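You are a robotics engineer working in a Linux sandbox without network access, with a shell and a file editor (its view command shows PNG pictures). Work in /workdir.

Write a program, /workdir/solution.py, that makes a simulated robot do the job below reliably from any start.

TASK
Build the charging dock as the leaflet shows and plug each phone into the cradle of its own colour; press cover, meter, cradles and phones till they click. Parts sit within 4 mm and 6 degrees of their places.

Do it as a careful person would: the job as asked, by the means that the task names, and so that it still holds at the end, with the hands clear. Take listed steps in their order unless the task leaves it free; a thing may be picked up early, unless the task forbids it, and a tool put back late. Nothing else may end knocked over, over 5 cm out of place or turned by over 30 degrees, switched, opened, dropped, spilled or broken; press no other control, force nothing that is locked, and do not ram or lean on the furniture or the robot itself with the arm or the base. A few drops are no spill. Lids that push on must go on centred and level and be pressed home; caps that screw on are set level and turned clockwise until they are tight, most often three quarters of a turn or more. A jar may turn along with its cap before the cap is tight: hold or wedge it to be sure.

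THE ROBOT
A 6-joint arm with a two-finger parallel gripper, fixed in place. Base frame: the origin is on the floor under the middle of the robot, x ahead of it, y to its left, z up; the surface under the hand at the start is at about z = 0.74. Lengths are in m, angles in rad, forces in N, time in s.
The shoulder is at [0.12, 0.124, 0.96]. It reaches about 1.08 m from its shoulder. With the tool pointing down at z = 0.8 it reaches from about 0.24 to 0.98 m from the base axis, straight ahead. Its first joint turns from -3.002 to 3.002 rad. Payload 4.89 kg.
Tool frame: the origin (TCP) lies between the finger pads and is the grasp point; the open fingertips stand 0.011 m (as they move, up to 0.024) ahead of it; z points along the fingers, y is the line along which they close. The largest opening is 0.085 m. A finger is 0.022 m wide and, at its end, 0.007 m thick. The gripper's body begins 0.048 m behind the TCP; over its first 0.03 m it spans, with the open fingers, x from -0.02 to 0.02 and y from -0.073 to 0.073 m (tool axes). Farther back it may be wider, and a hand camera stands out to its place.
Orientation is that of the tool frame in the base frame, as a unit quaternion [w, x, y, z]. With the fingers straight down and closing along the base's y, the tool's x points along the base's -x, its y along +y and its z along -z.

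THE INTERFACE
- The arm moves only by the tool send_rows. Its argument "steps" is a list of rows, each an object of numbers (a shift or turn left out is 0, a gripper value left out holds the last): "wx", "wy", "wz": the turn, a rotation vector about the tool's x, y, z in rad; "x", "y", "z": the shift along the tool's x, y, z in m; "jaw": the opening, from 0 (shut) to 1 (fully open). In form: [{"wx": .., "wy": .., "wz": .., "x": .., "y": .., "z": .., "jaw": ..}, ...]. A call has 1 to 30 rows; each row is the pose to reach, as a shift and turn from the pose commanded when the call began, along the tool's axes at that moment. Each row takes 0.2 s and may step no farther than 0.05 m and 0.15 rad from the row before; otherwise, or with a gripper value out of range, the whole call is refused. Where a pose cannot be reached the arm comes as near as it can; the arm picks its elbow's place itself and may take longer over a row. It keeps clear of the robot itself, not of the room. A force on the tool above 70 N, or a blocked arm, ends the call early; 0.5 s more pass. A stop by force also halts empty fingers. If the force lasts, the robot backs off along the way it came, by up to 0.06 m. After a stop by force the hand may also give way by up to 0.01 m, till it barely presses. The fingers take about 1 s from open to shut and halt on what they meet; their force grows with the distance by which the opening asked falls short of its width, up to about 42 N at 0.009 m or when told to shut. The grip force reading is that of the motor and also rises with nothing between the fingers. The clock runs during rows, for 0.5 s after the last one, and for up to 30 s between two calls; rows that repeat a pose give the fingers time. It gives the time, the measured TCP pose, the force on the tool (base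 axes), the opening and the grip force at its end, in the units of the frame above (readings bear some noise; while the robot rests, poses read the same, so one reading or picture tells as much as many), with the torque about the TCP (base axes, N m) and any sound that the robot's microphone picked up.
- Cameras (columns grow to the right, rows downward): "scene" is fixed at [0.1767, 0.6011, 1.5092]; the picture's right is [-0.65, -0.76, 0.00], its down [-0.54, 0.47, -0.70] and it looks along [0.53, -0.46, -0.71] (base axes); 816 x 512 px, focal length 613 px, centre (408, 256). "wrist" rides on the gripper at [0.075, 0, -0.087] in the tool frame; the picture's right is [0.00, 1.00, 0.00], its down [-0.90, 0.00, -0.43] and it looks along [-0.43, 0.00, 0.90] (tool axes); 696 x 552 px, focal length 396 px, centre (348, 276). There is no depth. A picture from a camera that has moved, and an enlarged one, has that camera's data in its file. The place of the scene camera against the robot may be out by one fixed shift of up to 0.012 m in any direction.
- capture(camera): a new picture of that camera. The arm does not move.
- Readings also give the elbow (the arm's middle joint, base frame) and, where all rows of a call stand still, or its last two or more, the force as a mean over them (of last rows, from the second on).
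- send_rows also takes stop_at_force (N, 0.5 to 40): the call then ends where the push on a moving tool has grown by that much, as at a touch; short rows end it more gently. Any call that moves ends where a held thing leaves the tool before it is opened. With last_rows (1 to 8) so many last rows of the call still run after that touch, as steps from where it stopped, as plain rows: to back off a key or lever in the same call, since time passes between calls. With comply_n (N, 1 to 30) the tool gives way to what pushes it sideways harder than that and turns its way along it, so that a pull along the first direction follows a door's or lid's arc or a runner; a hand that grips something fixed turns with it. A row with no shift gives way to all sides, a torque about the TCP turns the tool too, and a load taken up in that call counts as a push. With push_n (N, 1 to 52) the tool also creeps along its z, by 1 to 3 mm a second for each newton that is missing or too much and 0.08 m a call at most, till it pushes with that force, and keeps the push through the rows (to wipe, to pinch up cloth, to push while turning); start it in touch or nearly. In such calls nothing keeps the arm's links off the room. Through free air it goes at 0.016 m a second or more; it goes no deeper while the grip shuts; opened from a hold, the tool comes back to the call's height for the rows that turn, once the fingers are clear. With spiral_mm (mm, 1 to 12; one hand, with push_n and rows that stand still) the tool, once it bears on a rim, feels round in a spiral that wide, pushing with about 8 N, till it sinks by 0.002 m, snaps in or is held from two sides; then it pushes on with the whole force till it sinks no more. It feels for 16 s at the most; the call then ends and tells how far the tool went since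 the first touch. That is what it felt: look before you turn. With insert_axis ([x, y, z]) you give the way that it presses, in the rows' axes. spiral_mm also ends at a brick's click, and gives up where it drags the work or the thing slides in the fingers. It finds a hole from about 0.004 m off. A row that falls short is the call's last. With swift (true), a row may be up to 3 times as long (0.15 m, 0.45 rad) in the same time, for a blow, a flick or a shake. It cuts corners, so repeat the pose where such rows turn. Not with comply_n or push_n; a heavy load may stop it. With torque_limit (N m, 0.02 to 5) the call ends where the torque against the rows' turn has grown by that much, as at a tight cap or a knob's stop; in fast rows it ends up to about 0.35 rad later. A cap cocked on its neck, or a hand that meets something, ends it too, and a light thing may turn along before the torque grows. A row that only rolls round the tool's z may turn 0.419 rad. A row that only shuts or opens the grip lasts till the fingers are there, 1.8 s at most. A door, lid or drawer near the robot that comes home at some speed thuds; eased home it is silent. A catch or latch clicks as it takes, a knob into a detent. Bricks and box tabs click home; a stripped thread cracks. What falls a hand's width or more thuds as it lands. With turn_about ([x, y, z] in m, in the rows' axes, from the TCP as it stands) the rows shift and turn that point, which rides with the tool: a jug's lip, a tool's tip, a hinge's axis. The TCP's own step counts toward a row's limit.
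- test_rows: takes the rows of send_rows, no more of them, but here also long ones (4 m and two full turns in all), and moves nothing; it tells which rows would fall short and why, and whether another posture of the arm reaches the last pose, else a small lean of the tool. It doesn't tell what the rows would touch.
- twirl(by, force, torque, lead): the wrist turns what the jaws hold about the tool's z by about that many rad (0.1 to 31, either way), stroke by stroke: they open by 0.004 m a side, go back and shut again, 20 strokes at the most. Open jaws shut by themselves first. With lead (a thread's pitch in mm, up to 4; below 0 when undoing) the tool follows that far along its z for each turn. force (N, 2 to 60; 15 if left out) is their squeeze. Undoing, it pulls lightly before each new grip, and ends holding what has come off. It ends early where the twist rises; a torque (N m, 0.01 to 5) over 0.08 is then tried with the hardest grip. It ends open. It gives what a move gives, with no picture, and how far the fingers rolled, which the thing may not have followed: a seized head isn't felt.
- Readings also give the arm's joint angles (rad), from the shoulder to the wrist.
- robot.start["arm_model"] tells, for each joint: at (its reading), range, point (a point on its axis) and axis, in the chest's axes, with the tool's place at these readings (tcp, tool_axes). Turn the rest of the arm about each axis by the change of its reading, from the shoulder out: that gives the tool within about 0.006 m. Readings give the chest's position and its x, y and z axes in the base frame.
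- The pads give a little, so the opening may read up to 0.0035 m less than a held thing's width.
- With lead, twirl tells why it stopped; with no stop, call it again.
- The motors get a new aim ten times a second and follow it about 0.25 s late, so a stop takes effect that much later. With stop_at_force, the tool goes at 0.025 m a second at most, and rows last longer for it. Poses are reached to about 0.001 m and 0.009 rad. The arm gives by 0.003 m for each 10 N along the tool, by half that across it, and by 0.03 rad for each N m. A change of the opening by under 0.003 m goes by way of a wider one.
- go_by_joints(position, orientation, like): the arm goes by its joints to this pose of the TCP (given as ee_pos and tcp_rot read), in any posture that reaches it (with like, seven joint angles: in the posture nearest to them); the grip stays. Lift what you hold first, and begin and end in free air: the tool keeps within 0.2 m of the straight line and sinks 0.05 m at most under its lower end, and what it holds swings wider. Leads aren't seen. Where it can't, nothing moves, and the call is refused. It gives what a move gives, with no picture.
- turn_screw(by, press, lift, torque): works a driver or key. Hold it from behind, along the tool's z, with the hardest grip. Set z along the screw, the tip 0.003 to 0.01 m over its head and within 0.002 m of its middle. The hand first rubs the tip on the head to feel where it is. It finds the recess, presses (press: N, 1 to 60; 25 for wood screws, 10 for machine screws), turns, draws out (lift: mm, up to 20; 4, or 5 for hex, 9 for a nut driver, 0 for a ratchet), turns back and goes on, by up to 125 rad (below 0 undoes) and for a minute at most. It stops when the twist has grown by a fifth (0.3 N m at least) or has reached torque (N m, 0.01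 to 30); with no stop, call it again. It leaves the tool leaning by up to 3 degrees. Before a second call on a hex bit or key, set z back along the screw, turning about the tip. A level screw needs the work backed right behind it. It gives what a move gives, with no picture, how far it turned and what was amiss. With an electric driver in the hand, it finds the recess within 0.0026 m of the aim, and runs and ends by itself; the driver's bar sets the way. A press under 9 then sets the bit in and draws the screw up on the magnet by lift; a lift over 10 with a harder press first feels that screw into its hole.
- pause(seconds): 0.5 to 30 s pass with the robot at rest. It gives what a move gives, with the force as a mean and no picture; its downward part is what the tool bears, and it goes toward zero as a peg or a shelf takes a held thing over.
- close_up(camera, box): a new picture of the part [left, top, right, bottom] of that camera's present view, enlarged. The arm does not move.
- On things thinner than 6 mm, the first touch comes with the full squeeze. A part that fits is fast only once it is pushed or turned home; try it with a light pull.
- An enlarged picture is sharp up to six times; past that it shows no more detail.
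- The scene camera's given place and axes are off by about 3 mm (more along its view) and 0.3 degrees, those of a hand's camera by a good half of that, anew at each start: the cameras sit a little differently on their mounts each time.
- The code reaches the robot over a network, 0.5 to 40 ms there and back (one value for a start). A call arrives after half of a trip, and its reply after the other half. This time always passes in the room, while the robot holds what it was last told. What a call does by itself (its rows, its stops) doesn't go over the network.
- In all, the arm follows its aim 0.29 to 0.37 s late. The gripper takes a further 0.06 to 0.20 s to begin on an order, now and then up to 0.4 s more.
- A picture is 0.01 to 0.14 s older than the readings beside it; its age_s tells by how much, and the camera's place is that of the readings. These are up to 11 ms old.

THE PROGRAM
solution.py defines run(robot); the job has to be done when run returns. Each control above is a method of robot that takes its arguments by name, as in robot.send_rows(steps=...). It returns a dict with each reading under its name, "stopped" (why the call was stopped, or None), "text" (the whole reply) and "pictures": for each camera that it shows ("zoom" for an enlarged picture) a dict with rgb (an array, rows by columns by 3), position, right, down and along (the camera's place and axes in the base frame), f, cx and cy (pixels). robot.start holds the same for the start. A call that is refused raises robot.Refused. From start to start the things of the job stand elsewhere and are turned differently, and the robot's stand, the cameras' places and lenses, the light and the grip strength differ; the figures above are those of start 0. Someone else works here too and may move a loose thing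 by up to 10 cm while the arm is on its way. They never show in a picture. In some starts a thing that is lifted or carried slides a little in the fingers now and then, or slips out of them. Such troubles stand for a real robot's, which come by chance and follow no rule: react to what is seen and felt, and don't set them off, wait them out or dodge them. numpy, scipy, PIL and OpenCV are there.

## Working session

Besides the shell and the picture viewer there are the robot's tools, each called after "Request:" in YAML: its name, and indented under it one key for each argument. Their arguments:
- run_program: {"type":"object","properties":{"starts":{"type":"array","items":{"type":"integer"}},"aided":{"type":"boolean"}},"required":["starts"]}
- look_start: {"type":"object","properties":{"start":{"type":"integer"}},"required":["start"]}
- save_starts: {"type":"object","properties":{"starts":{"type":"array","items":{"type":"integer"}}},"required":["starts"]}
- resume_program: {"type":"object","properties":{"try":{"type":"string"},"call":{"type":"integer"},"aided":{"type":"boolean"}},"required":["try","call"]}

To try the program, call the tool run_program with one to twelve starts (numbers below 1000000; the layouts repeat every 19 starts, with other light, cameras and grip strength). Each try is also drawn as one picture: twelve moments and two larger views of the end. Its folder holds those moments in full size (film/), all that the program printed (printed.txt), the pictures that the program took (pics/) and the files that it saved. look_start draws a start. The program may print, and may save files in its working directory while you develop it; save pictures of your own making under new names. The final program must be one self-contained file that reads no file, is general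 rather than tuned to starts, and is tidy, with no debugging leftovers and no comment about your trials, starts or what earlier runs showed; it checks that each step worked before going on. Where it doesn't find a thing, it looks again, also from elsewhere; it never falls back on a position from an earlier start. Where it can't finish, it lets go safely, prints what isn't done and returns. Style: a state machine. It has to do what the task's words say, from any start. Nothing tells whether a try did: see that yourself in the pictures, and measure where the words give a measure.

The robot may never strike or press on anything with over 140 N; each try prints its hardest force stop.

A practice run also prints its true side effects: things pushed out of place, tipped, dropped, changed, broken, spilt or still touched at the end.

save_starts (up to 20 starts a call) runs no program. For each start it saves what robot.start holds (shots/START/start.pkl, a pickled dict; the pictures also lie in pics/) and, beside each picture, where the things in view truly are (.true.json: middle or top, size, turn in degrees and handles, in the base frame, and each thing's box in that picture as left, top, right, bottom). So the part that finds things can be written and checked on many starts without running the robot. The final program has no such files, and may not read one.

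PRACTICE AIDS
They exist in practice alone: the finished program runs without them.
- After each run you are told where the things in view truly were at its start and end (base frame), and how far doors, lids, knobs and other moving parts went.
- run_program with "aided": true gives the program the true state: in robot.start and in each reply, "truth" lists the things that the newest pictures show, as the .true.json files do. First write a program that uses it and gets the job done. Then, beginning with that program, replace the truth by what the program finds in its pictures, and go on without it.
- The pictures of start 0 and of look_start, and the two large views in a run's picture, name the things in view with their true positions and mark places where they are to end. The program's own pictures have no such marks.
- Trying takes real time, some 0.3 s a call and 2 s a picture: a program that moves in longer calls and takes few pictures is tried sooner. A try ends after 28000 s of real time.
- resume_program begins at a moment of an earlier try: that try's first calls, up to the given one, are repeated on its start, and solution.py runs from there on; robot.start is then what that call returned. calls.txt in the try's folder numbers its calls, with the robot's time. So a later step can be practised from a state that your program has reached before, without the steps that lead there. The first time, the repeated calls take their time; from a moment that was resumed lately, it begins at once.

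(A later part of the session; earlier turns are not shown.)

```bash
cd /workdir && ls -la . dev dev/src runs && wc -l dev/src/*.py dev/*.py
```

```text
.:
total 60
drwxr-xr-x  8 agent agent  4096 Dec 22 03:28 .
drwxr-xr-x 22 root  root   4096 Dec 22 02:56 ..
drwxr-xr-x  2 agent agent  4096 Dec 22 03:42 __pycache__
drwxr-xr-x  3 agent agent  4096 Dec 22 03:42 dev
drwxr-xr-x  2 agent agent  4096 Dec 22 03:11 pics
drwxr-xr-x 11 agent agent  4096 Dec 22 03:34 runs
drwxr-xr-x 21 agent agent  4096 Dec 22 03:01 shots
-rw-r--r--  1 agent agent 21798 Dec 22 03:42 solution.py
drwxr-xr-x  3 agent agent  4096 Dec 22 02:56 start0

dev:
total 53604
drwxr-xr-x 3 agent agent     4096 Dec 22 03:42 .
drwxr-xr-x 8 agent agent     4096 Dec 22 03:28 ..
-rw-r--r-- 1 agent agent    20345 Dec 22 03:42 core.py
-rw-r--r-- 1 agent agent      875 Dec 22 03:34 dbg.py
-rw-r--r-- 1 agent agent      981 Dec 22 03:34 exp1.py
-rw-r--r-- 1 agent agent      578 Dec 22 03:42 exp2.py
-rw-r--r-- 1 agent agent     4538 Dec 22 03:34 expbase.py
-rw-r--r-- 1 agent agent      879 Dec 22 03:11 fitlib.py
-rw-r--r-- 1 agent agent     4737 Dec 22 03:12 geo.py
-rw-r--r-- 1 agent agent     1337 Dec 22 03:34 geo2.py
-rw-r--r-- 1 agent agent      629 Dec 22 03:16 gr.py
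-rw-r--r-- 1 agent agent 14441228 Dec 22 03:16 grip.pkl
-rw-r--r-- 1 agent agent      119 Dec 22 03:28 mk.sh
-rw-r--r-- 1 agent agent      431 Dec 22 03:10 mont.py
-rw-r--r-- 1 agent agent     3032 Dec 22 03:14 mot.py
drwxr-xr-x 2 agent agent     4096 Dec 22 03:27 src
-rw-r--r-- 1 agent agent 40358749 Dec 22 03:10 views0.pkl

dev/src:
total 32
drwxr-xr-x 2 agent agent 4096 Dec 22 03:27 .
drwxr-xr-x 3 agent agent 4096 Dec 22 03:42 ..
-rw-r--r-- 1 agent agent 2704 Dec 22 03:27 10_geometry.py
-rw-r--r-- 1 agent agent 3752 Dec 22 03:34 20_shapes.py
-rw-r--r-- 1 agent agent 7341 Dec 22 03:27 30_vision.py
-rw-r--r-- 1 agent agent 6548 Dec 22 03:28 40_arm.py

runs:
total 44
drwxr-xr-x 11 agent agent 4096 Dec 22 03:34 .
drwxr-xr-x  8 agent agent 4096 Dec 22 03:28 ..
drwxr-xr-x  4 agent agent 4096 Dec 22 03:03 002_start0
drwxr-xr-x  4 agent agent 4096 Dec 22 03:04 003_start0
drwxr-xr-x  4 agent agent 4096 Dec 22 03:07 004_start0
drwxr-xr-x  4 agent agent 4096 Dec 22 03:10 005_start0
drwxr-xr-x  4 agent agent 4096 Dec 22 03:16 006_start17
drwxr-xr-x  4 agent agent 4096 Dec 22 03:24 007_start17
drwxr-xr-x  4 agent agent 4096 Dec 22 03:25 008_start17
drwxr-xr-x  4 agent agent 4096 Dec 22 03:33 009_start13
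drwxr-xr-x  4 agent agent 4096 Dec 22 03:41 010_start5
   97 dev/src/10_geometry.py
   85 dev/src/20_shapes.py
  144 dev/src/30_vision.py
  135 dev/src/40_arm.py
  461 dev/core.py
   19 dev/dbg.py
   16 dev/exp1.py
   16 dev/exp2.py
   73 dev/expbase.py
   16 dev/fitlib.py
   84 dev/geo.py
   18 dev/geo2.py
   12 dev/gr.py
    8 dev/mont.py
   52 dev/mot.py
 1236 total
```

```bash
cd /workdir/dev && cat src/10_geometry.py src/20_shapes.py
```

```text
"""Builds the charging dock and plugs in the phones.

Every part is found with the wrist camera, gripped, measured again in the hand,
lined up over its seat, felt in and pressed home.  Lengths are in metres.
"""
import itertools
import math
from dataclasses import dataclass, field

import cv2
import numpy as np
from scipy.ndimage import gaussian_filter1d, uniform_filter1d
from scipy.spatial.transform import Rotation

MM = 1e-3
DEG = math.pi / 180
UP = np.array([0.0, 0.0, 1.0])


# ---------------------------------------------------------------- geometry

def pose(shift=(0, 0, 0), turn=(0, 0, 0)):
    """A 4x4 pose from a shift and a rotation vector."""
    T = np.eye(4)
    T[:3, :3] = cv2.Rodrigues(np.array(turn, float))[0]
    T[:3, 3] = shift
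    return T


def upright(x, y, z, yaw):
    return pose((x, y, z), (0, 0, yaw))


def inverse(T):
    out = np.eye(4)
    out[:3, :3] = T[:3, :3].T
    out[:3, 3] = -T[:3, :3].T @ T[:3, 3]
    return out


def apply(T, points):
    return np.asarray(points, float) @ T[:3, :3].T + T[:3, 3]


def shifted(T, shift):
    """The pose moved along the base axes."""
    out = T.copy()
    out[:3, 3] += shift
    return out


def rotvec(T):
    return Rotation.from_matrix(T[:3, :3]).as_rotvec()


def twist(T):
    return np.concatenate([T[:3, 3], rotvec(T)])


def yaw_of(T):
    return math.atan2(T[1, 0], T[0, 0])


def wrap(angle):
    return (angle + math.pi) % (2 * math.pi) - math.pi


def unit(v):
    return v / np.linalg.norm(v, axis=-1, keepdims=True)


class Box:
    """An oriented box, given by a frame and two opposite corners in it."""

    def __init__(self, frame, low, high):
        low, high = np.array(low, float), np.array(high, float)
        self.frame = frame @ pose((low + high) / 2)
        self.back = inverse(self.frame)
        self.half = np.abs(high - low) / 2

    def distance(self, points):
        q = np.abs(apply(self.back, points)) - self.half
        return np.linalg.norm(np.maximum(q, 0), axis=-1) + np.minimum(q.max(-1), 0)

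    def hides(self, eye, points):
        """Which of the points lie behind the box as seen from the eye."""
        start = apply(self.back, eye)
        ray = apply(self.back, points) - start + 1e-12
        a, b = (-self.half - start) / ray, (self.half - start) / ray
        enter, leave = np.minimum(a, b).max(-1), np.maximum(a, b).min(-1)
        return (enter < leave) & (enter < 0.995) & (leave > 0)

    def surface(self, spacing):
        axes = [np.linspace(-h, h, max(2, math.ceil(2 * h / spacing) + 1)) for h in self.half]
        grid = np.stack(np.meshgrid(*axes), -1).reshape(-1, 3)
        return apply(self.frame, grid[(np.abs(grid) > self.half - 1e-9).any(1)])


# ---------------------------------------------------------------- the parts

class Edges:
    """Points on the straight edges of a thing, with the faces that meet there."""

    def __init__(self, *groups):
        lines = [line for group in groups for line in group]
        points, tangents, faces, owners = [], [], [], []
        for k, (a, b, normals) in enumerate(lines):
            a, b = np.array(a, float), np.array(b, float)
            count = int(np.clip(np.linalg.norm(b - a) / 3.0, 3, 20))
            points.append(np.linspace(a, b, count) * MM)
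            tangents.append(np.tile(unit(b - a), (count, 1)))
            faces.append(np.tile(np.array(normals, float), (count, 1, 1)))
            owners.append(np.full(count, k))
        self.points, self.tangents = np.vstack(points), np.vstack(tangents)
        self.faces, self.line = np.vstack(faces), np.concatenate(owners)


def rectangle(x, y, width, length, z=0.0, trim=1.0, on_sides=False):
    """The four sides of a level rectangle (mm), on a top face or at the foot of the walls."""
    lines = []
    for sign in (1, -1):
        u, v = width / 2, length / 2
        for a, b, wall in (((x - u + trim, y + sign * v, z), (x + u - trim, y + sign * v, z), (0, sign, 0)),
                           ((x + sign * u, y - v + trim, z), (x + sign * u, y + v - trim, z), (sign, 0, 0))):
            lines.append((a, b, (wall, wall) if on_sides else (UP, UP)))
    return lines


def block(width, length, height, trim, x=0.0):
    return rectangle(x, 0, width, length, 0, trim) + rectangle(x, 0, width, length, -height, trim, True)


def plate(thickness, width, height, trim):
    """The edges of an upright plate with rounded corners (mm)."""
    lines = []
    for side in (1, -1):
        x, v, face = side * thickness / 2, width / 2, (side, 0, 0)
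        lines.append(((x, trim - v, 0), (x, v - trim, 0), (face, UP)))
        lines.append(((x, trim - v, -height), (x, v - trim, -height), (face, face)))
        for end in (1, -1):
            lines.append(((x, end * v, -trim), (x, end * v, trim - height), (face, (0, end, 0))))
    return lines


@dataclass
class Kind:
    """A kind of thing.  Its frame lies in the middle of its top face; its front is at -y."""
    name: str
    size: tuple
    edges: Edges

    def __post_init__(self):
        self.size = np.array(self.size) * MM
        self.height = self.size[2]

    def box(self, frame, margin=0.0):
        u, v = self.size[:2] / 2 + margin
        return Box(frame, (-u, -v, -self.height), (u, v, margin))


COLOURS = ("red", "yellow", "green", "blue", "purple")
BAY_X = [-119 + 42 * i for i in range(5)]
SLOT_X = [-140 + 42 * i for i in range(6)]
MODULE_X = 118
TAB_Y = -50.5

DOCK = Kind("dock", (305, 116, 22), Edges(
    rectangle(0, 0, 305, 116, trim=9), rectangle(MODULE_X, 0, 41, 57),
    *[rectangle(x, 0, 22.8, 84.8) for x in BAY_X],
    *[rectangle(x, TAB_Y, 22, 9, 0.45) for x in BAY_X],
    *[rectangle(x, 0, 4.9, 70.9) for x in SLOT_X]))
MODULE = Kind("power module", (40, 56, 28), Edges(
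    rectangle(0, 0, 40, 56, -0.7, 4), rectangle(0, 0, 40, 56, -27.3, 4, True), rectangle(0, -16.1, 28.9, 9.4, 0.1)))
COVER = Kind("cover", (48, 64, 28), Edges(
    block(48, 64, 28, 6), rectangle(0, 0, 31, 45), rectangle(0, -27.2, 30, 5, 0.6)))
METER = Kind("meter", (30, 44, 16), Edges(
    rectangle(0, 0, 29.8, 43.4, -0.7, 4), rectangle(0, 0, 29.8, 43.4, -15.3, 4, True),
    rectangle(0, 6.15, 23.7, 22, 0.3), rectangle(0, 10.85, 19.6, 4.3, 0.3), rectangle(0, 1.7, 19.6, 4.4, 0.3)))
CRADLE = Kind("cradle", (22, 84, 28), Edges(block(22, 84, 28, 3), rectangle(0, 0, 10, 73.6)))
DIVIDER = Kind("divider", (4, 70, 80), Edges(plate(4, 70, 80, 9)))
PHONE = Kind("phone", (8, 72, 148), Edges(plate(7, 72, 148, 11)))
```

```bash
cd /workdir/dev && cat src/30_vision.py src/40_arm.py
```

```text
# ---------------------------------------------------------------- seeing

CAMERA_LEAN = math.atan2(75, 157)
MOUNT = pose((0.07508, 0, -0.08724), (0, -CAMERA_LEAN, 0)) @ pose(turn=(0, 0, math.pi / 2))


def fingertip(opening):
    """How far the fingertips stand ahead of the TCP: they swing on an arc."""
    return min(0.024, math.sqrt(0.05715 ** 2 - (opening / 2 - 0.0049) ** 2) - 0.0320)


def hand_boxes(tool, opening):
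    """The gripper with its camera, fingers first."""
    tip, pad = fingertip(opening), opening / 2
    boxes = []
    for s in (1, -1):
        boxes += [Box(tool, (-0.011, s * pad, tip - 0.007), (0.011, s * (pad + 0.007), tip)),
                  Box(tool, (-0.011, s * pad, tip - 0.042), (0.011, s * (pad + 0.014), tip - 0.007)),
                  Box(tool, (-0.018, s * pad, tip - 0.060), (0.018, s * (pad + 0.031), tip - 0.041)),
                  Box(tool, (-0.018, s * 0.010, tip - 0.078), (0.018, s * (0.054 + 0.45 * pad), tip - 0.060))]
    return boxes + [Box(tool, (-0.020, -0.068, -0.095), (0.020, 0.068, -0.054)),
                    Box(tool, (-0.038, -0.038, -0.200), (0.038, 0.038, -0.090)),
                    Box(tool, (-0.054, -0.019, -0.120), (-0.030, 0.019, -0.078)),
                    Box(tool, (0.060, -0.014, -0.120), (0.097, 0.014, -0.078))]


class View:
    """A picture with the place of its camera."""

    def __init__(self, picture, camera, blinds=()):
        self.rgb = picture["rgb"].astype(np.float32)
        self.focal = picture["f"]
        self.centre = np.array([picture["cx"], picture["cy"]]) - 0.5
        self.camera = camera
        self.blinds = list(blinds)

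    @property
    def eye(self):
        return self.camera[:3, 3]

    def project(self, points):
        local = apply(inverse(self.camera), points)
        return self.centre + self.focal * local[..., :2] / np.maximum(local[..., 2:], 1e-3)

    def on_plane(self, pixels, z):
        """Where the rays through the pixels meet the level plane at height z."""
        flat = (np.asarray(pixels, float) - self.centre) / self.focal
        rays = np.concatenate([flat, np.ones_like(flat[..., :1])], -1) @ self.camera[:3, :3].T
        return self.eye + rays * ((z - self.eye[2]) / np.minimum(rays[..., 2:], -1e-3))

    def shows(self, points, blinds=(), border=4):
        pixels = self.project(points)
        seen = ((pixels > border) & (pixels < np.array(self.rgb.shape[1::-1]) - border)).all(-1)
        for box in (*self.blinds, *blinds):
            seen &= ~box.hides(self.eye, points)
        return seen

    def sample(self, pixels, image=None):
        pixels = np.asarray(pixels, np.float32)
        grid = pixels.reshape(len(pixels), -1, 2)
        values = cv2.remap(self.rgb if image is None else image, grid, None, cv2.INTER_LINEAR,
                           borderMode=cv2.BORDER_REPLICATE)
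        return values.reshape(pixels.shape[:-1] + values.shape[2:])

    def outline(self, edges, frame, blinds=()):
        """The visible edge points: their indices, pixels and normals in the picture."""
        sight = unit(apply(inverse(frame), self.eye) - edges.points)
        points = apply(frame, edges.points)
        facing = np.einsum("nfk,nk->nf", edges.faces, sight).max(1) > 0.03
        index = np.flatnonzero(facing & self.shows(points, blinds))
        pixels = self.project(points[index])
        along = unit(self.project(points[index] + 1e-4 * edges.tangents[index] @ frame[:3, :3].T) - pixels)
        return index, pixels, along[:, ::-1] * (-1, 1)

    def find_edges(self, pixels, normals, lines, reach):
        """For each point, the offset along its normal to the picture's edge, and that edge's strength."""
        steps = np.arange(-reach - 3, reach + 3.1, 0.5)
        grid = pixels[:, None] + steps[:, None] * normals[:, None]
        along = normals[:, None, ::-1] * (1, -1)
        profile = sum(self.sample(grid + k * along) for k in (-2, -1, 0, 1, 2)) / 5
        level = gaussian_filter1d(profile.mean(2), 4, axis=1) + 60
        slope = np.linalg.norm(gaussian_filter1d(profile, 1.5, axis=1, order=1), axis=2)
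        merit = np.sqrt(slope / level)
        for line in np.unique(lines):
            merit[lines == line] += uniform_filter1d(merit[lines == line], 5, axis=0)
        peak = (slope >= np.roll(slope, 1, 1)) & (slope >= np.roll(slope, -1, 1)) & (np.abs(steps) <= reach)
        merit *= peak * np.exp(-0.5 * (steps / reach) ** 2)
        rows, best = np.arange(len(pixels)), np.clip(merit.argmax(1), 1, len(steps) - 2)
        before, top, after = (slope[rows, best + k] for k in (-1, 0, 1))
        offset = steps[best] + 0.25 * (before - after) / np.minimum(before - 2 * top + after, -1e-6)
        return offset, peak[rows, best] * top / level[rows, best]


@dataclass
class Fit:
    frame: np.ndarray
    support: float = 0.0
    seen: float = 0.0
    mount: np.ndarray = field(default_factory=lambda: np.eye(4))


def fit_edges(views, edges, guess, slack, reach=3 * MM, blinds=(), mount_slack=0.0):
    """Moves a thing's pose till its edges lie on those in the pictures.

    slack tells how far the guess is trusted (three shifts, three turns, in the thing's axes).
    With mount_slack the camera's seat on the hand is fitted as well and the views are corrected.
    """
    stiffness = 1 / np.concatenate([slack, np.repeat([mount_slack + 1e-9, mount_slack + 1e-9], 3)]) ** 2
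    fit = Fit(guess)
    for share in (1, 0.7, 0.45, 0.3, 0.2, 0.1, 0, 0):
        rows, misses, weights, widths = [], [], [], []
        for view in views:
            index, pixels, normals = view.outline(edges, fit.frame, blinds)
            if len(index) < 5:
                continue
            to_camera = inverse(view.camera) @ fit.frame
            local = apply(to_camera, edges.points[index])
            width = max(2.5, share * reach * view.focal / np.median(local[:, 2]))
            offset, strength = view.find_edges(pixels, normals, edges.line[index], width)
            depthwise = -(normals * local[:, :2]).sum(1) / local[:, 2]
            pull = np.column_stack([normals, depthwise]) * view.focal / local[:, 2:]
            own = pull @ to_camera[:3, :3]
            rows.append(np.hstack([own, np.cross(edges.points[index], own), -pull, -np.cross(local, pull)]))
            misses.append(offset)
            weights.append(np.clip((strength - 0.004) / 0.012, 0, 1))
            widths.append(np.full(len(index), width))
        if not rows:
            return Fit(guess)
        J, miss, weight, width = np.vstack(rows), *map(np.concatenate, (misses, weights, widths))
        drift = np.concatenate([twist(inverse(guess) @ fit.frame), twist(fit.mount)])
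        step = np.zeros(12)
        for softness in (1, 0.5, 0.25, 0.2):
            w = weight / (1 + ((miss - J @ step) / (softness * width)) ** 2) ** 2 / (0.5 * width) ** 2
            step = np.linalg.solve((J.T * w) @ J + np.diag(stiffness), (J.T * w) @ miss - stiffness * drift)
        fit.frame = fit.frame @ pose(step[:3], step[3:6])
        if mount_slack:
            fit.mount = fit.mount @ pose(step[6:9], step[9:])
            for view in views:
                view.camera = view.camera @ pose(step[6:9], step[9:])
        fit.support = float(np.mean(weight * (np.abs(miss - J @ step) < 1.3)))
        fit.seen = len(miss) / len(edges.points) / len(views)
    return fit


# ---------------------------------------------------------------- moving

HAND_DOWN = np.diag([-1.0, 1.0, -1.0, 1.0])
FULL_OPENING = 0.085
SHORTFALL = "out of reach, approached as far as the arm can"


def hand_pose(position, yaw, pitch=0.0):
    """Fingers down; at yaw 0 the camera is on the robot's side.  Pitch turns the camera's gaze downward."""
    return upright(*position, yaw) @ HAND_DOWN @ pose(turn=(0, pitch, 0))


def split_turn(tool):
    """The hand's orientation as a yaw and a lean about a level axis."""
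    x, y, z, w = Rotation.from_matrix((tool @ HAND_DOWN)[:3, :3]).as_quat()
    yaw = wrap(2 * math.atan2(z, w))
    return yaw, rotvec(tool @ HAND_DOWN @ pose(turn=(0, 0, -yaw)))


class Kinematics:
    """Closed-form reach of the arm in its elbow-up posture."""
    WRIST_LIMIT = 2.95

    def __init__(self, start):
        model = start["arm_model"]
        points, across = np.array(model["point"]), np.array(model["axis"][1])
        flat = points - np.outer((points - points[0]) @ across, across)
        self.origin = points[0] + start["chest position"]
        self.upper, self.fore = np.linalg.norm(flat[3] - flat[1]), np.linalg.norm(flat[4] - flat[3])
        self.knuckle = np.linalg.norm(np.cross(points[6] - points[5], model["axis"][6]))
        self.sideways = (points[5] - points[0]) @ across
        self.hand = np.linalg.norm(np.cross(np.array(model["tcp"]) - points[5], model["axis"][5]))

    def solve(self, tool):
        """The first joint, the elbow's bend (negative beyond reach) and the last joint."""
        wrist = tool[:3, 3] - self.hand * tool[:3, 2] - self.origin
        first = math.atan2(wrist[1], wrist[0]) - math.asin(min(1, self.sideways / math.hypot(*wrist[:2])))
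        across = np.array([-math.sin(first), math.cos(first), 0])
        knuckle = unit(np.cross(tool[:3, 2], across))
        span = wrist - self.knuckle * knuckle - self.sideways * across
        cosine = (span @ span - self.upper ** 2 - self.fore ** 2) / (2 * self.upper * self.fore)
        bend = math.acos(max(cosine, -1)) if cosine <= 1 else 1 - cosine
        return first, bend, math.atan2(knuckle @ tool[:3, 1], -knuckle @ tool[:3, 0])

    def reaches(self, tool, bend=0.2):
        _, elbow, last = self.solve(tool)
        return bend < elbow < 2.7 and abs(last) < self.WRIST_LIMIT


class Arm:
    """Sends the hand to poses in the base frame and takes pictures with its camera."""

    def __init__(self, robot):
        self.robot = robot
        self.kinematics = Kinematics(robot.start)
        self.mount = MOUNT
        self.camera_offsets = []
        self.sounds = []
        self.read(robot.start)
        self.aim = self.tool

    def read(self, reply):
        self.reply = reply
        w, x, y, z = reply["tcp_rot"]
        self.tool = pose(reply["ee_pos"], Rotation.from_quat([x, y, z, w]).as_rotvec())
        self.opening = reply["grip_width"]
        self.force = np.array(reply.get("mean force", reply["wrist_force"]))
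        self.halted = bool(reply["stopped"]) or SHORTFALL in reply
        return reply

    def send(self, poses, opening=None, **options):
        """Runs through the poses; True if nothing ended the move early."""
        while poses:
            batch, poses = poses[:30], poses[30:]
            rows = [dict(zip(("x", "y", "z", "wx", "wy", "wz"), map(float, twist(inverse(self.aim) @ T))))
                    for T in batch]
            if opening is not None:
                for row in rows:
                    row["jaw"] = float(np.clip(opening / FULL_OPENING, 0, 1))
            self.read(self.robot.send_rows(steps=rows, **options))
            self.aim = self.tool if self.halted else batch[-1]
            if self.halted:
                return False
        return True

    def line(self, start, goal, stride=0.04, turn=0.13):
        """Poses from start to goal; the wrist turns the way that its joint allows."""
        (yaw_a, lean_a), (yaw_b, lean_b) = split_turn(start), split_turn(goal)
        (first_a, _, last_a), (first_b, _, last_b) = self.kinematics.solve(start), self.kinematics.solve(goal)
        swing = (first_b - last_b) - (first_a - last_a)
        swing += wrap(yaw_b - yaw_a - swing)
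        shift = goal[:3, 3] - start[:3, 3]
        angle = math.hypot(swing, np.linalg.norm(lean_b - lean_a))
        count = max(1, math.ceil(max(np.linalg.norm(shift) / stride, angle / turn)))
        return [pose(start[:3, 3] + s * shift, lean_a + s * (lean_b - lean_a))
                @ pose(turn=(0, 0, yaw_a + s * swing)) @ HAND_DOWN for s in np.arange(1, count + 1) / count]

    def move(self, *goals, opening=None, stride=0.04, rest=0, **options):
        poses = []
        for goal in goals:
            poses += self.line(poses[-1] if poses else self.aim, goal, stride)
        return self.send(poses + poses[-1:] * rest, opening, **options)

    def set_opening(self, opening):
        self.send([self.aim], opening)

    def look(self, points=None):
        """A wrist picture, enlarged to the part of the view that holds the points."""
        if points is None:
            picture = self.robot.capture(camera="wrist")["pictures"]["wrist"]
        else:
            whole = View(self.robot.start["pictures"]["wrist"], self.tool @ self.mount)
            size = np.array(whole.rgb.shape[1::-1], float)
            pixels = whole.project(points)
            low, high = np.clip(pixels.min(0), 0, size), np.clip(pixels.max(0), 0, size)
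            span = size * np.clip(((high - low) / size).max(), 1 / 5, 1)
            corner = np.clip((low + high - span) / 2, 0, size - span)
            box = [int(v) for v in (*corner, *(corner + span))]
            picture = self.robot.close_up(camera="wrist", box=box)["pictures"]["zoom"]
        # The camera's stated axes have more digits than the tool's, but a fixed offset against them.
        stated = stated_camera(picture)
        nominal = self.tool @ MOUNT
        self.camera_offsets.append(np.concatenate([stated[:3, 3] - nominal[:3, 3], rotvec(stated @ inverse(nominal))]))
        offset = np.mean(self.camera_offsets, axis=0)
        camera = pose(turn=-offset[3:]) @ stated
        camera[:3, 3] = (stated[:3, 3] - offset[:3] + nominal[:3, 3]) / 2
        self.tool = camera @ inverse(MOUNT)
        return View(picture, self.tool @ self.mount, hand_boxes(self.tool, self.opening)[:8])


def stated_camera(picture):
    axes = np.column_stack([picture["right"], picture["down"], picture["along"]])
    return pose(picture["position"], Rotation.from_matrix(axes).as_rotvec())
```

```bash
cd /workdir/dev && cat dbg.py expbase.py exp1.py exp2.py mk.sh mont.py
```

```text
import pickle
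np.set_printoptions(suppress=True,linewidth=170,precision=2)
STD={'stopped','time','ee_pos','tcp_rot','wrist_force','torque','grip_width','gripper_force','joint angles','elbow',"joints allow a turn about the tool's z of",'chest position','chest axes','text','pictures','truth','mean force'}
_read=Arm.read
def _rd(s,o):
    r=_read(s,o)
    ex=[l for l in o['text'].split('\n') if l.split(':')[0] not in STD]
    ex=[l[:70] for l in ex if 'as much as was asked' not in l]
    if ex: print('      >>',ex)
    return r
Arm.read=_rd
def tw(T): return twist(T)*1000
def draw(view,items,name):
    im=np.clip(view.rgb,0,255).astype(np.uint8).copy()
    for edges,frame,bl in items:
        for u in view.outline(edges,frame,bl)[1]: cv2.circle(im,(int(u[0]*16),int(u[1]*16)),14,(255,0,255),-1,cv2.LINE_AA,4)
    if name: cv2.imwrite(name,im[...,::-1])
    return im

def truth_frame(robot,name,k=0):
    t=[t for t in robot.start['truth'] if t['name']==name][k]
    return upright(t['centre'][0],t['centre'][1],t['foot_top_z'][1],t['yaw']*DEG)
def look_pose(target,yaw,pitch,dist):
    T=hand_pose((0,0,0),yaw,pitch)
    return shifted(T,np.array(target)-apply(T@MOUNT,np.array([0,-0.12,1])*dist))
def corners(kind,frame,m=0.008): return kind.box(frame,m).surface(1)
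def settle(a,goal,point,n=4):
    for k in range(n):
        e=apply(goal,point)-apply(a.tool,point); w=rotvec(goal@inverse(a.tool))
        if max(abs(e[:2]))<0.00055 and max(abs(w))<0.0052 and abs(e[2])<0.001: break
        T=pose(turn=w*(abs(w)>0.005))@a.aim; T[:3,3]=a.aim[:3,3]
        T=shifted(T,apply(a.aim,point)+e-apply(T,point))
        a.send([T])
def calibrate(robot,a):
    D=truth_frame(robot,'dock base'); views=[]
    for yaw,pitch in [(-1.6,0.2),(-0.3,-0.1),(0.5,0.35),(1.6,0.1),(2.6,0.0)]:
        a.move(look_pose(D[:3,3],yaw,pitch,0.29),rest=1); views.append(a.look(corners(DOCK,D)))
    f=fit_edges(views,DOCK.edges,D,[.005]*3+[.03]*3,4*MM,mount_slack=0.003)
    a.mount=MOUNT@f.mount
    print('calib',tw(f.mount),f.support,f.seen,tw(f.frame))
    for v in views: print('   ',tw(inverse(f.frame)@fit_edges([v],DOCK.edges,f.frame,[.005]*3+[.03]*3,1*MM).frame))
    return f.frame
def pick(robot,a,kind,F,turn,depth,tag,refit=True,gap=0.012):
    yaw=wrap(yaw_of(F)+turn); w=kind.size[0] if abs(math.sin(turn))>.5 else kind.size[1]
    op=min(0.085,w+gap)
    a.move(shifted(a.aim,[0,0,max(0,0.98-a.aim[2,3])]),hand_pose([*F[:2,3],0.98],yaw),opening=0.085)
    if refit:
        a.move(look_pose(F[:3,3],yaw,0,0.2),rest=1); v=a.look(corners(kind,F))
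        f=fit_edges([v],kind.edges,F,[.003,.003,.001,.02,.02,.03]); print(tag,'fit',tw(inverse(F)@f.frame),f.support,f.seen); F=f.frame
        draw(v,[(kind.edges,F,())],f'{tag}_pre.png')
    G=hand_pose(F[:3,3]+UP*(fingertip(w)-depth),wrap(yaw_of(F)+turn))
    a.move(shifted(G,UP*0.035),opening=op); a.move(G,stop_at_force=10); settle(a,G,[0,0,0])
    a.set_opening(0); a.send([a.aim]*2); print(tag,'grip',a.opening,a.reply['gripper_force'],a.force)
    H=inverse(a.tool)@F
    a.move(shifted(a.aim,UP*0.05),stride=0.015)
    return H
def inhand(a,kind,H,tag):
    v=a.look(corners(kind,a.tool@H)); f=fit_edges([v],kind.edges,a.tool@H,[.003]*3+[.04]*3,4*MM)
    H2=inverse(a.tool)@f.frame
    print(tag,'inhand change',tw(inverse(H)@H2),'sup %.2f seen %.2f'%(f.support,f.seen),'in tool',H2[:3,3]*1000,split_turn(inverse(H2))[0]*1000,split_turn(inverse(H2))[1]*1000)
    draw(v,[(kind.edges,f.frame,())],f'{tag}_hand.png')
    return H2
def place(robot,a,kind,H,D,seat,sink,tag,offsets,press=30):
    foot=H@pose((0,0,-kind.height))
    def tool_for(up,dx=0,dy=0): return D@pose((seat[0]*MM+dx,dy,seat[1]*MM+up))@inverse(foot)
    hi=tool_for(0.015); top=max(0.93+kind.height,hi[2,3]+0.05)
    a.move(shifted(a.aim,[0,0,top-a.aim[2,3]]),shifted(hi,[0,0,top-hi[2,3]]),hi,rest=1)
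    H=inhand(a,kind,H,tag); foot=H@pose((0,0,-kind.height))
    v=a.look(); f=fit_edges([v],DOCK.edges,D,[.003,.003,.001,.003,.003,.02],3*MM,[kind.box(a.tool@H,.002)])
    print(tag,'dock',tw(inverse(D)@f.frame),f.support,f.seen); D=f.frame
    draw(v,[(DOCK.edges,D,[kind.box(a.tool@H,.002)])],f'{tag}_dock.png')
    def where(): return tw(inverse(D@pose((seat[0]*MM,0,seat[1]*MM)))@a.tool@foot)
    for dx,dy in offsets:
        G=tool_for(0.003,dx*MM,dy*MM); a.move(G); settle(a,G,foot[:3,3]); w0=where()
        a.move(shifted(a.aim,-UP*0.007),stride=0.001,stop_at_force=5)
        print(tag,(dx,dy),w0,'->',where(),a.force@D[:3,:3])
        if where()[2]<-2.5 and (dx,dy)==offsets[-1]: break
        if (dx,dy)==offsets[-1]:
            a.send([a.aim]*2,push_n=8,spiral_mm=2); print(tag,'spiral',where(),a.force@D[:3,:3]); a.aim=a.tool
        else: a.move(shifted(a.aim,UP*0.008))
    H2=inhand(a,kind,H,tag+'b')
    a.move(shifted(a.aim,-UP*(sink+5)*MM),stride=0.002,stop_at_force=4); print(tag,'down',where(),a.force@D[:3,:3],a.reply['time'])
    for k in range(press//2):
        a.send([shifted(a.aim,-UP*0.001)]*2); print(tag,'  press',where()[:3],a.force@D[:3,:3])
        if any(k not in STD for k in a.reply) or abs(a.force[2])>press: break
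    a.move(shifted(a.aim,UP*(a.force[2]*0.0003+0.001))); print(tag,'relax',where(),a.force)
    for k in range(3):
        a.send([shifted(a.aim,UP*0.001)]*3); print(tag,'  pull',where()[:3],a.force@D[:3,:3])
        if a.force[2]<-2: break
    a.set_opening(min(.085,a.opening+0.008)); a.move(shifted(a.aim,UP*0.04))
    return D
def run(robot):
    a=Arm(robot); D=calibrate(robot,a)
    for k,c in enumerate(['red','yellow']):
        H=pick(robot,a,CRADLE,truth_frame(robot,c+' cradle'),math.pi/2,0.016,c+'cradle')
        D=place(robot,a,CRADLE,H,D,(BAY_X[k],0),6,c+'cradle',[(0,0)],12)
    offs=[(2,0),(1.2,0),(0,3),(0,1.5),(0,0)]
    H=pick(robot,a,DIVIDER,truth_frame(robot,'divider',0),0,0.025,'divW',False)
    D=place(robot,a,DIVIDER,H,D,(SLOT_X[0],0),18,'divW',offs,6)
    H=pick(robot,a,DIVIDER,truth_frame(robot,'divider',1),math.pi/2,0.022,'divT',False)
    D=place(robot,a,DIVIDER,H,D,(SLOT_X[1],0),18,'divT',offs,6)
    H=pick(robot,a,PHONE,truth_frame(robot,'red mended phone'),math.pi,0.028,'phW',False)
    a.move(shifted(a.aim,UP*0.12))
    D=place(robot,a,PHONE,H,D,(BAY_X[0],22),22,'phW',offs,24)
    H=pick(robot,a,PHONE,truth_frame(robot,'yellow mended phone'),math.pi/2,0.025,'phT',False)
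    a.move(shifted(a.aim,UP*0.12))
    D=place(robot,a,PHONE,H,D,(BAY_X[1],22),22,'phT',offs,24)
def run(robot):
    print(list(robot.start))
    def st(dz,n=2,**k):
        o=robot.send_rows(steps=[dict(z=dz*MM,**k)]*n); ex=[l[:50] for l in o['text'].split('\n') if l.split(':')[0] not in STD]
        print(dz,np.round(np.array(o['ee_pos'])*1000,1),o['wrist_force'],o['torque'],ex); return o
    for k in range(3): st(3)
    for k in range(14):
        o=st(1)
        if o['wrist_force'][2]>14: break
    for k in range(24):
        o=st(-1)
        if 'heard' in o: break
    st(-1);st(-1)
    for k in range(14):
        o=st(1)
        if o['wrist_force'][2]>12: break
cd /workdir/dev; cat src/*.py > core.py; cat core.py dbg.py "$@" > ../solution.py; python -m py_compile ../solution.py
import sys,pickle,numpy as np,cv2
def mont(ims,cols,path,scale=1.0):
    h=max(i.shape[0] for i in ims); w=max(i.shape[1] for i in ims)
    rows=(len(ims)+cols-1)//cols
    m=np.zeros((rows*h,cols*w,3),np.uint8)
    for k,im in enumerate(ims): m[k//cols*h:k//cols*h+im.shape[0],k%cols*w:k%cols*w+im.shape[1]]=im
    if scale!=1: m=cv2.resize(m,None,fx=scale,fy=scale,interpolation=cv2.INTER_AREA)
    cv2.imwrite(path,m[...,::-1])
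```

Request:
resume_program:
  try: "010_start5"
  call: 194

```text
start 5: the program ran to its end; ended at 318 s after 57 calls; force stops 0; side effects: none; picture: runs/011_start5/film.png
truly, at the start (base frame, m): dock base middle [0.59, 0.095, 0.753], turned -90.0 degrees; power module middle [0.715, 0.031, 0.756], turned -101.0 degrees; divider middle [0.596, -0.213, 0.787], turned 22.0 degrees; divider middle [0.628, -0.201, 0.787], turned 22.0 degrees; divider middle [0.658, -0.189, 0.787], turned 22.0 degrees; divider middle [0.688, -0.177, 0.787], turned 22.0 degrees; divider middle [0.715, -0.166, 0.787], turned 22.0 degrees; divider middle [0.745, -0.155, 0.787], turned 22.0 degrees; module cover middle [0.758, -0.043, 0.756], turned 111.0 degrees; current meter middle [0.789, 0.177, 0.75], turned -30.0 degrees; red cradle middle [0.392, 0.157, 0.754], turned 47.0 degrees; red mended phone middle [0.581, 0.375, 0.821], turned 171.0 degrees; yellow cradle middle [0.758, 0.417, 0.756], turned -76.0 degrees; yellow mended phone middle [0.66, 0.363, 0.822], turned 171.0 degrees; green cradle middle [0.705, 0.144, 0.756], turned 24.0 degrees; green mended phone middle [0.502, 0.387, 0.821], turned 171.0 degrees
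truly, at the end (base frame, m): dock base middle [0.59, 0.095, 0.753], turned -90.0 degrees; power module middle [0.715, 0.031, 0.756], turned -101.0 degrees; divider middle [0.59, 0.237, 0.79], turned -90.0 degrees; divider middle [0.59, 0.191, 0.79], turned -90.0 degrees; divider middle [0.658, -0.189, 0.787], turned 22.0 degrees; divider middle [0.688, -0.177, 0.787], turned 22.0 degrees; divider middle [0.715, -0.166, 0.787], turned 22.0 degrees; divider middle [0.745, -0.155, 0.787], turned 22.0 degrees; module cover middle [0.758, -0.043, 0.756], turned 111.0 degrees; current meter middle [0.789, 0.177, 0.75], turned -30.0 degrees; red cradle middle [0.59, 0.214, 0.772], turned -90.0 degrees; red mended phone middle [0.581, 0.374, 0.821], turned 171.0 degrees; yellow cradle middle [0.59, 0.172, 0.772], turned -90.0 degrees; yellow mended phone middle [0.658, 0.363, 0.822], turned 171.0 degrees; green cradle middle [0.705, 0.144, 0.756], turned 24.0 degrees; green mended phone middle [0.502, 0.387, 0.821], turned 171.0 degrees
212.8 882.2] [0.3, 0.8, 1.2] [-0.02, 0.01, 0.04] []
-1 [589.8 212.8 883.4] [-0.4, -0.1, -0.3] [0.03, 0.02, -0.04] []
-1 [589.6 212.8 884.3] [0.4, 0.4, -0.1] [-0.01, -0.01, 0.03] []
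-1 [589.8 212.9 885.3] [-0.4, -0.8, 0.2] [-0.01, 0.03, 0.01] []
-1 [588.9 211.9 886.5] [0.2, 0.8, 0.5] [-0.01, 0.03, 0.02] []
-1 [588.8 211.9 887.7] [-0.4, -0.7, 0.0] [0.03, -0.04, 0.01] []
-1 [588.8 211.9 887.7] [0.3, -0.3, 0.6] [-0.01, 0.0, 0.01] []
-1 [589.5 212.6 888.6] [-0.2, -0.3, -0.2] [-0.01, -0.02, -0.01] []
-1 [589.5 212.8 890.1] [0.0, -0.6, -0.8] [0.02, 0.02, 0.03] []
-1 [590.4 212.2 891.3] [0.1, 1.7, -0.3] [-0.03, 0.01, -0.02] []
-1 [590.3 212.2 892.3] [0.3, -0.6, 0.1] [-0.02, 0.01, 0.0] []
-1 [590.5 212.1 893.1] [0.1, 0.3, 0.6] [-0.01, 0.05, -0.02] []
-1 [590.4 212.1 894.2] [0.7, 0.0, -0.1] [-0.01, 0.0, 0.03] []
-1 [589.8 211.4 895.3] [-0.4, 0.4, 0.0] [-0.05, -0.04, 0.02] []
-1 [589.8 211.3 896.3] [0.6, -0.2, 0.0] [-0.03, 0.02, 0.01] []
-1 [590.3 212.3 896.4] [0.3, 0.4, -1.0] [0.01, 0.0, 0.0] []
-1 [590.6 212.2 898.2] [-0.2, 0.4, -1.2] [-0.02, 0.0, -0.01] []
-1 [590.5 212.1 899.2] [-0.4, 0.1, -0.6] [0.03, -0.04, 0.03] []
-1 [589.3 212.9 900.1] [0.7, 0.4, -0.4] [0.03, -0.02, 0.03] []
-1 [589.3 212.9 900.1] [-0.5, 0.3, 0.3] [0.02, -0.03, 0.0] []
-1 [589.6 213.1 901. ] [0.0, -0.2, -0.9] [0.02, 0.0, 0.03] []
-1 [590.5 212.3 903.1] [-0.3, -0.5, 0.0] [0.02, -0.04, -0.01] []
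-1 [590.6 212.4 904.2] [0.2, -0.3, 0.2] [0.01, 0.01, -0.05] []
-1 [589.7 213.  905.3] [-0.6, 0.0, -0.9] [-0.01, 0.02, 0.0] []
-1 [589.7 212.9 906.4] [0.9, -0.2, -0.2] [-0.01, 0.02, 0.0] []
-1 [590.2 213.6 907.5] [0.0, -0.1, 1.0] [-0.02, 0.02, 0.0] []
1 [589.8 212.9 906.6] [0.3, -0.2, -0.1] [-0.01, 0.04, 0.0] []
1 [589.  213.7 906.4] [-0.2, -0.5, 0.4] [-0.01, 0.04, -0.01] []
1 [589.8 212.9 905.4] [0.0, -0.5, -0.7] [-0.02, 0.03, -0.02] []
1 [589.7 212.8 904.5] [0.3, -0.3, 0.4] [0.04, 0.01, -0.01] []
1 [589.8 212.8 903.2] [0.0, -0.3, -0.4] [0.0, -0.01, 0.01] []
1 [589.1 212.2 901.8] [0.1, -0.5, 0.2] [-0.02, -0.01, 0.0] []
1 [589.6 212.6 900.7] [-0.5, -0.3, 0.6] [0.02, 0.0, -0.02] []
1 [589.8 212.8 899.9] [0.2, -0.7, 0.2] [0.0, 0.01, -0.05] []
1 [590.  211.1 898.9] [-0.2, 0.2, 0.6] [0.03, -0.01, -0.01] []
1 [589.8 211.1 896.8] [0.4, 1.4, -0.6] [0.01, 0.02, 0.0] []
1 [590.4 212.4 895.7] [-0.5, -0.1, 0.6] [-0.02, 0.0, 0.01] []
1 [590.4 212.3 895.7] [-1.0, 0.2, 0.2] [-0.03, 0.02, 0.0] []
1 [589.7 212.8 894.6] [0.9, -0.2, 0.5] [0.02, 0.0, 0.02] []
1 [589.9 212.5 893.6] [0.1, -0.3, 0.4] [0.01, -0.01, -0.01] []
```

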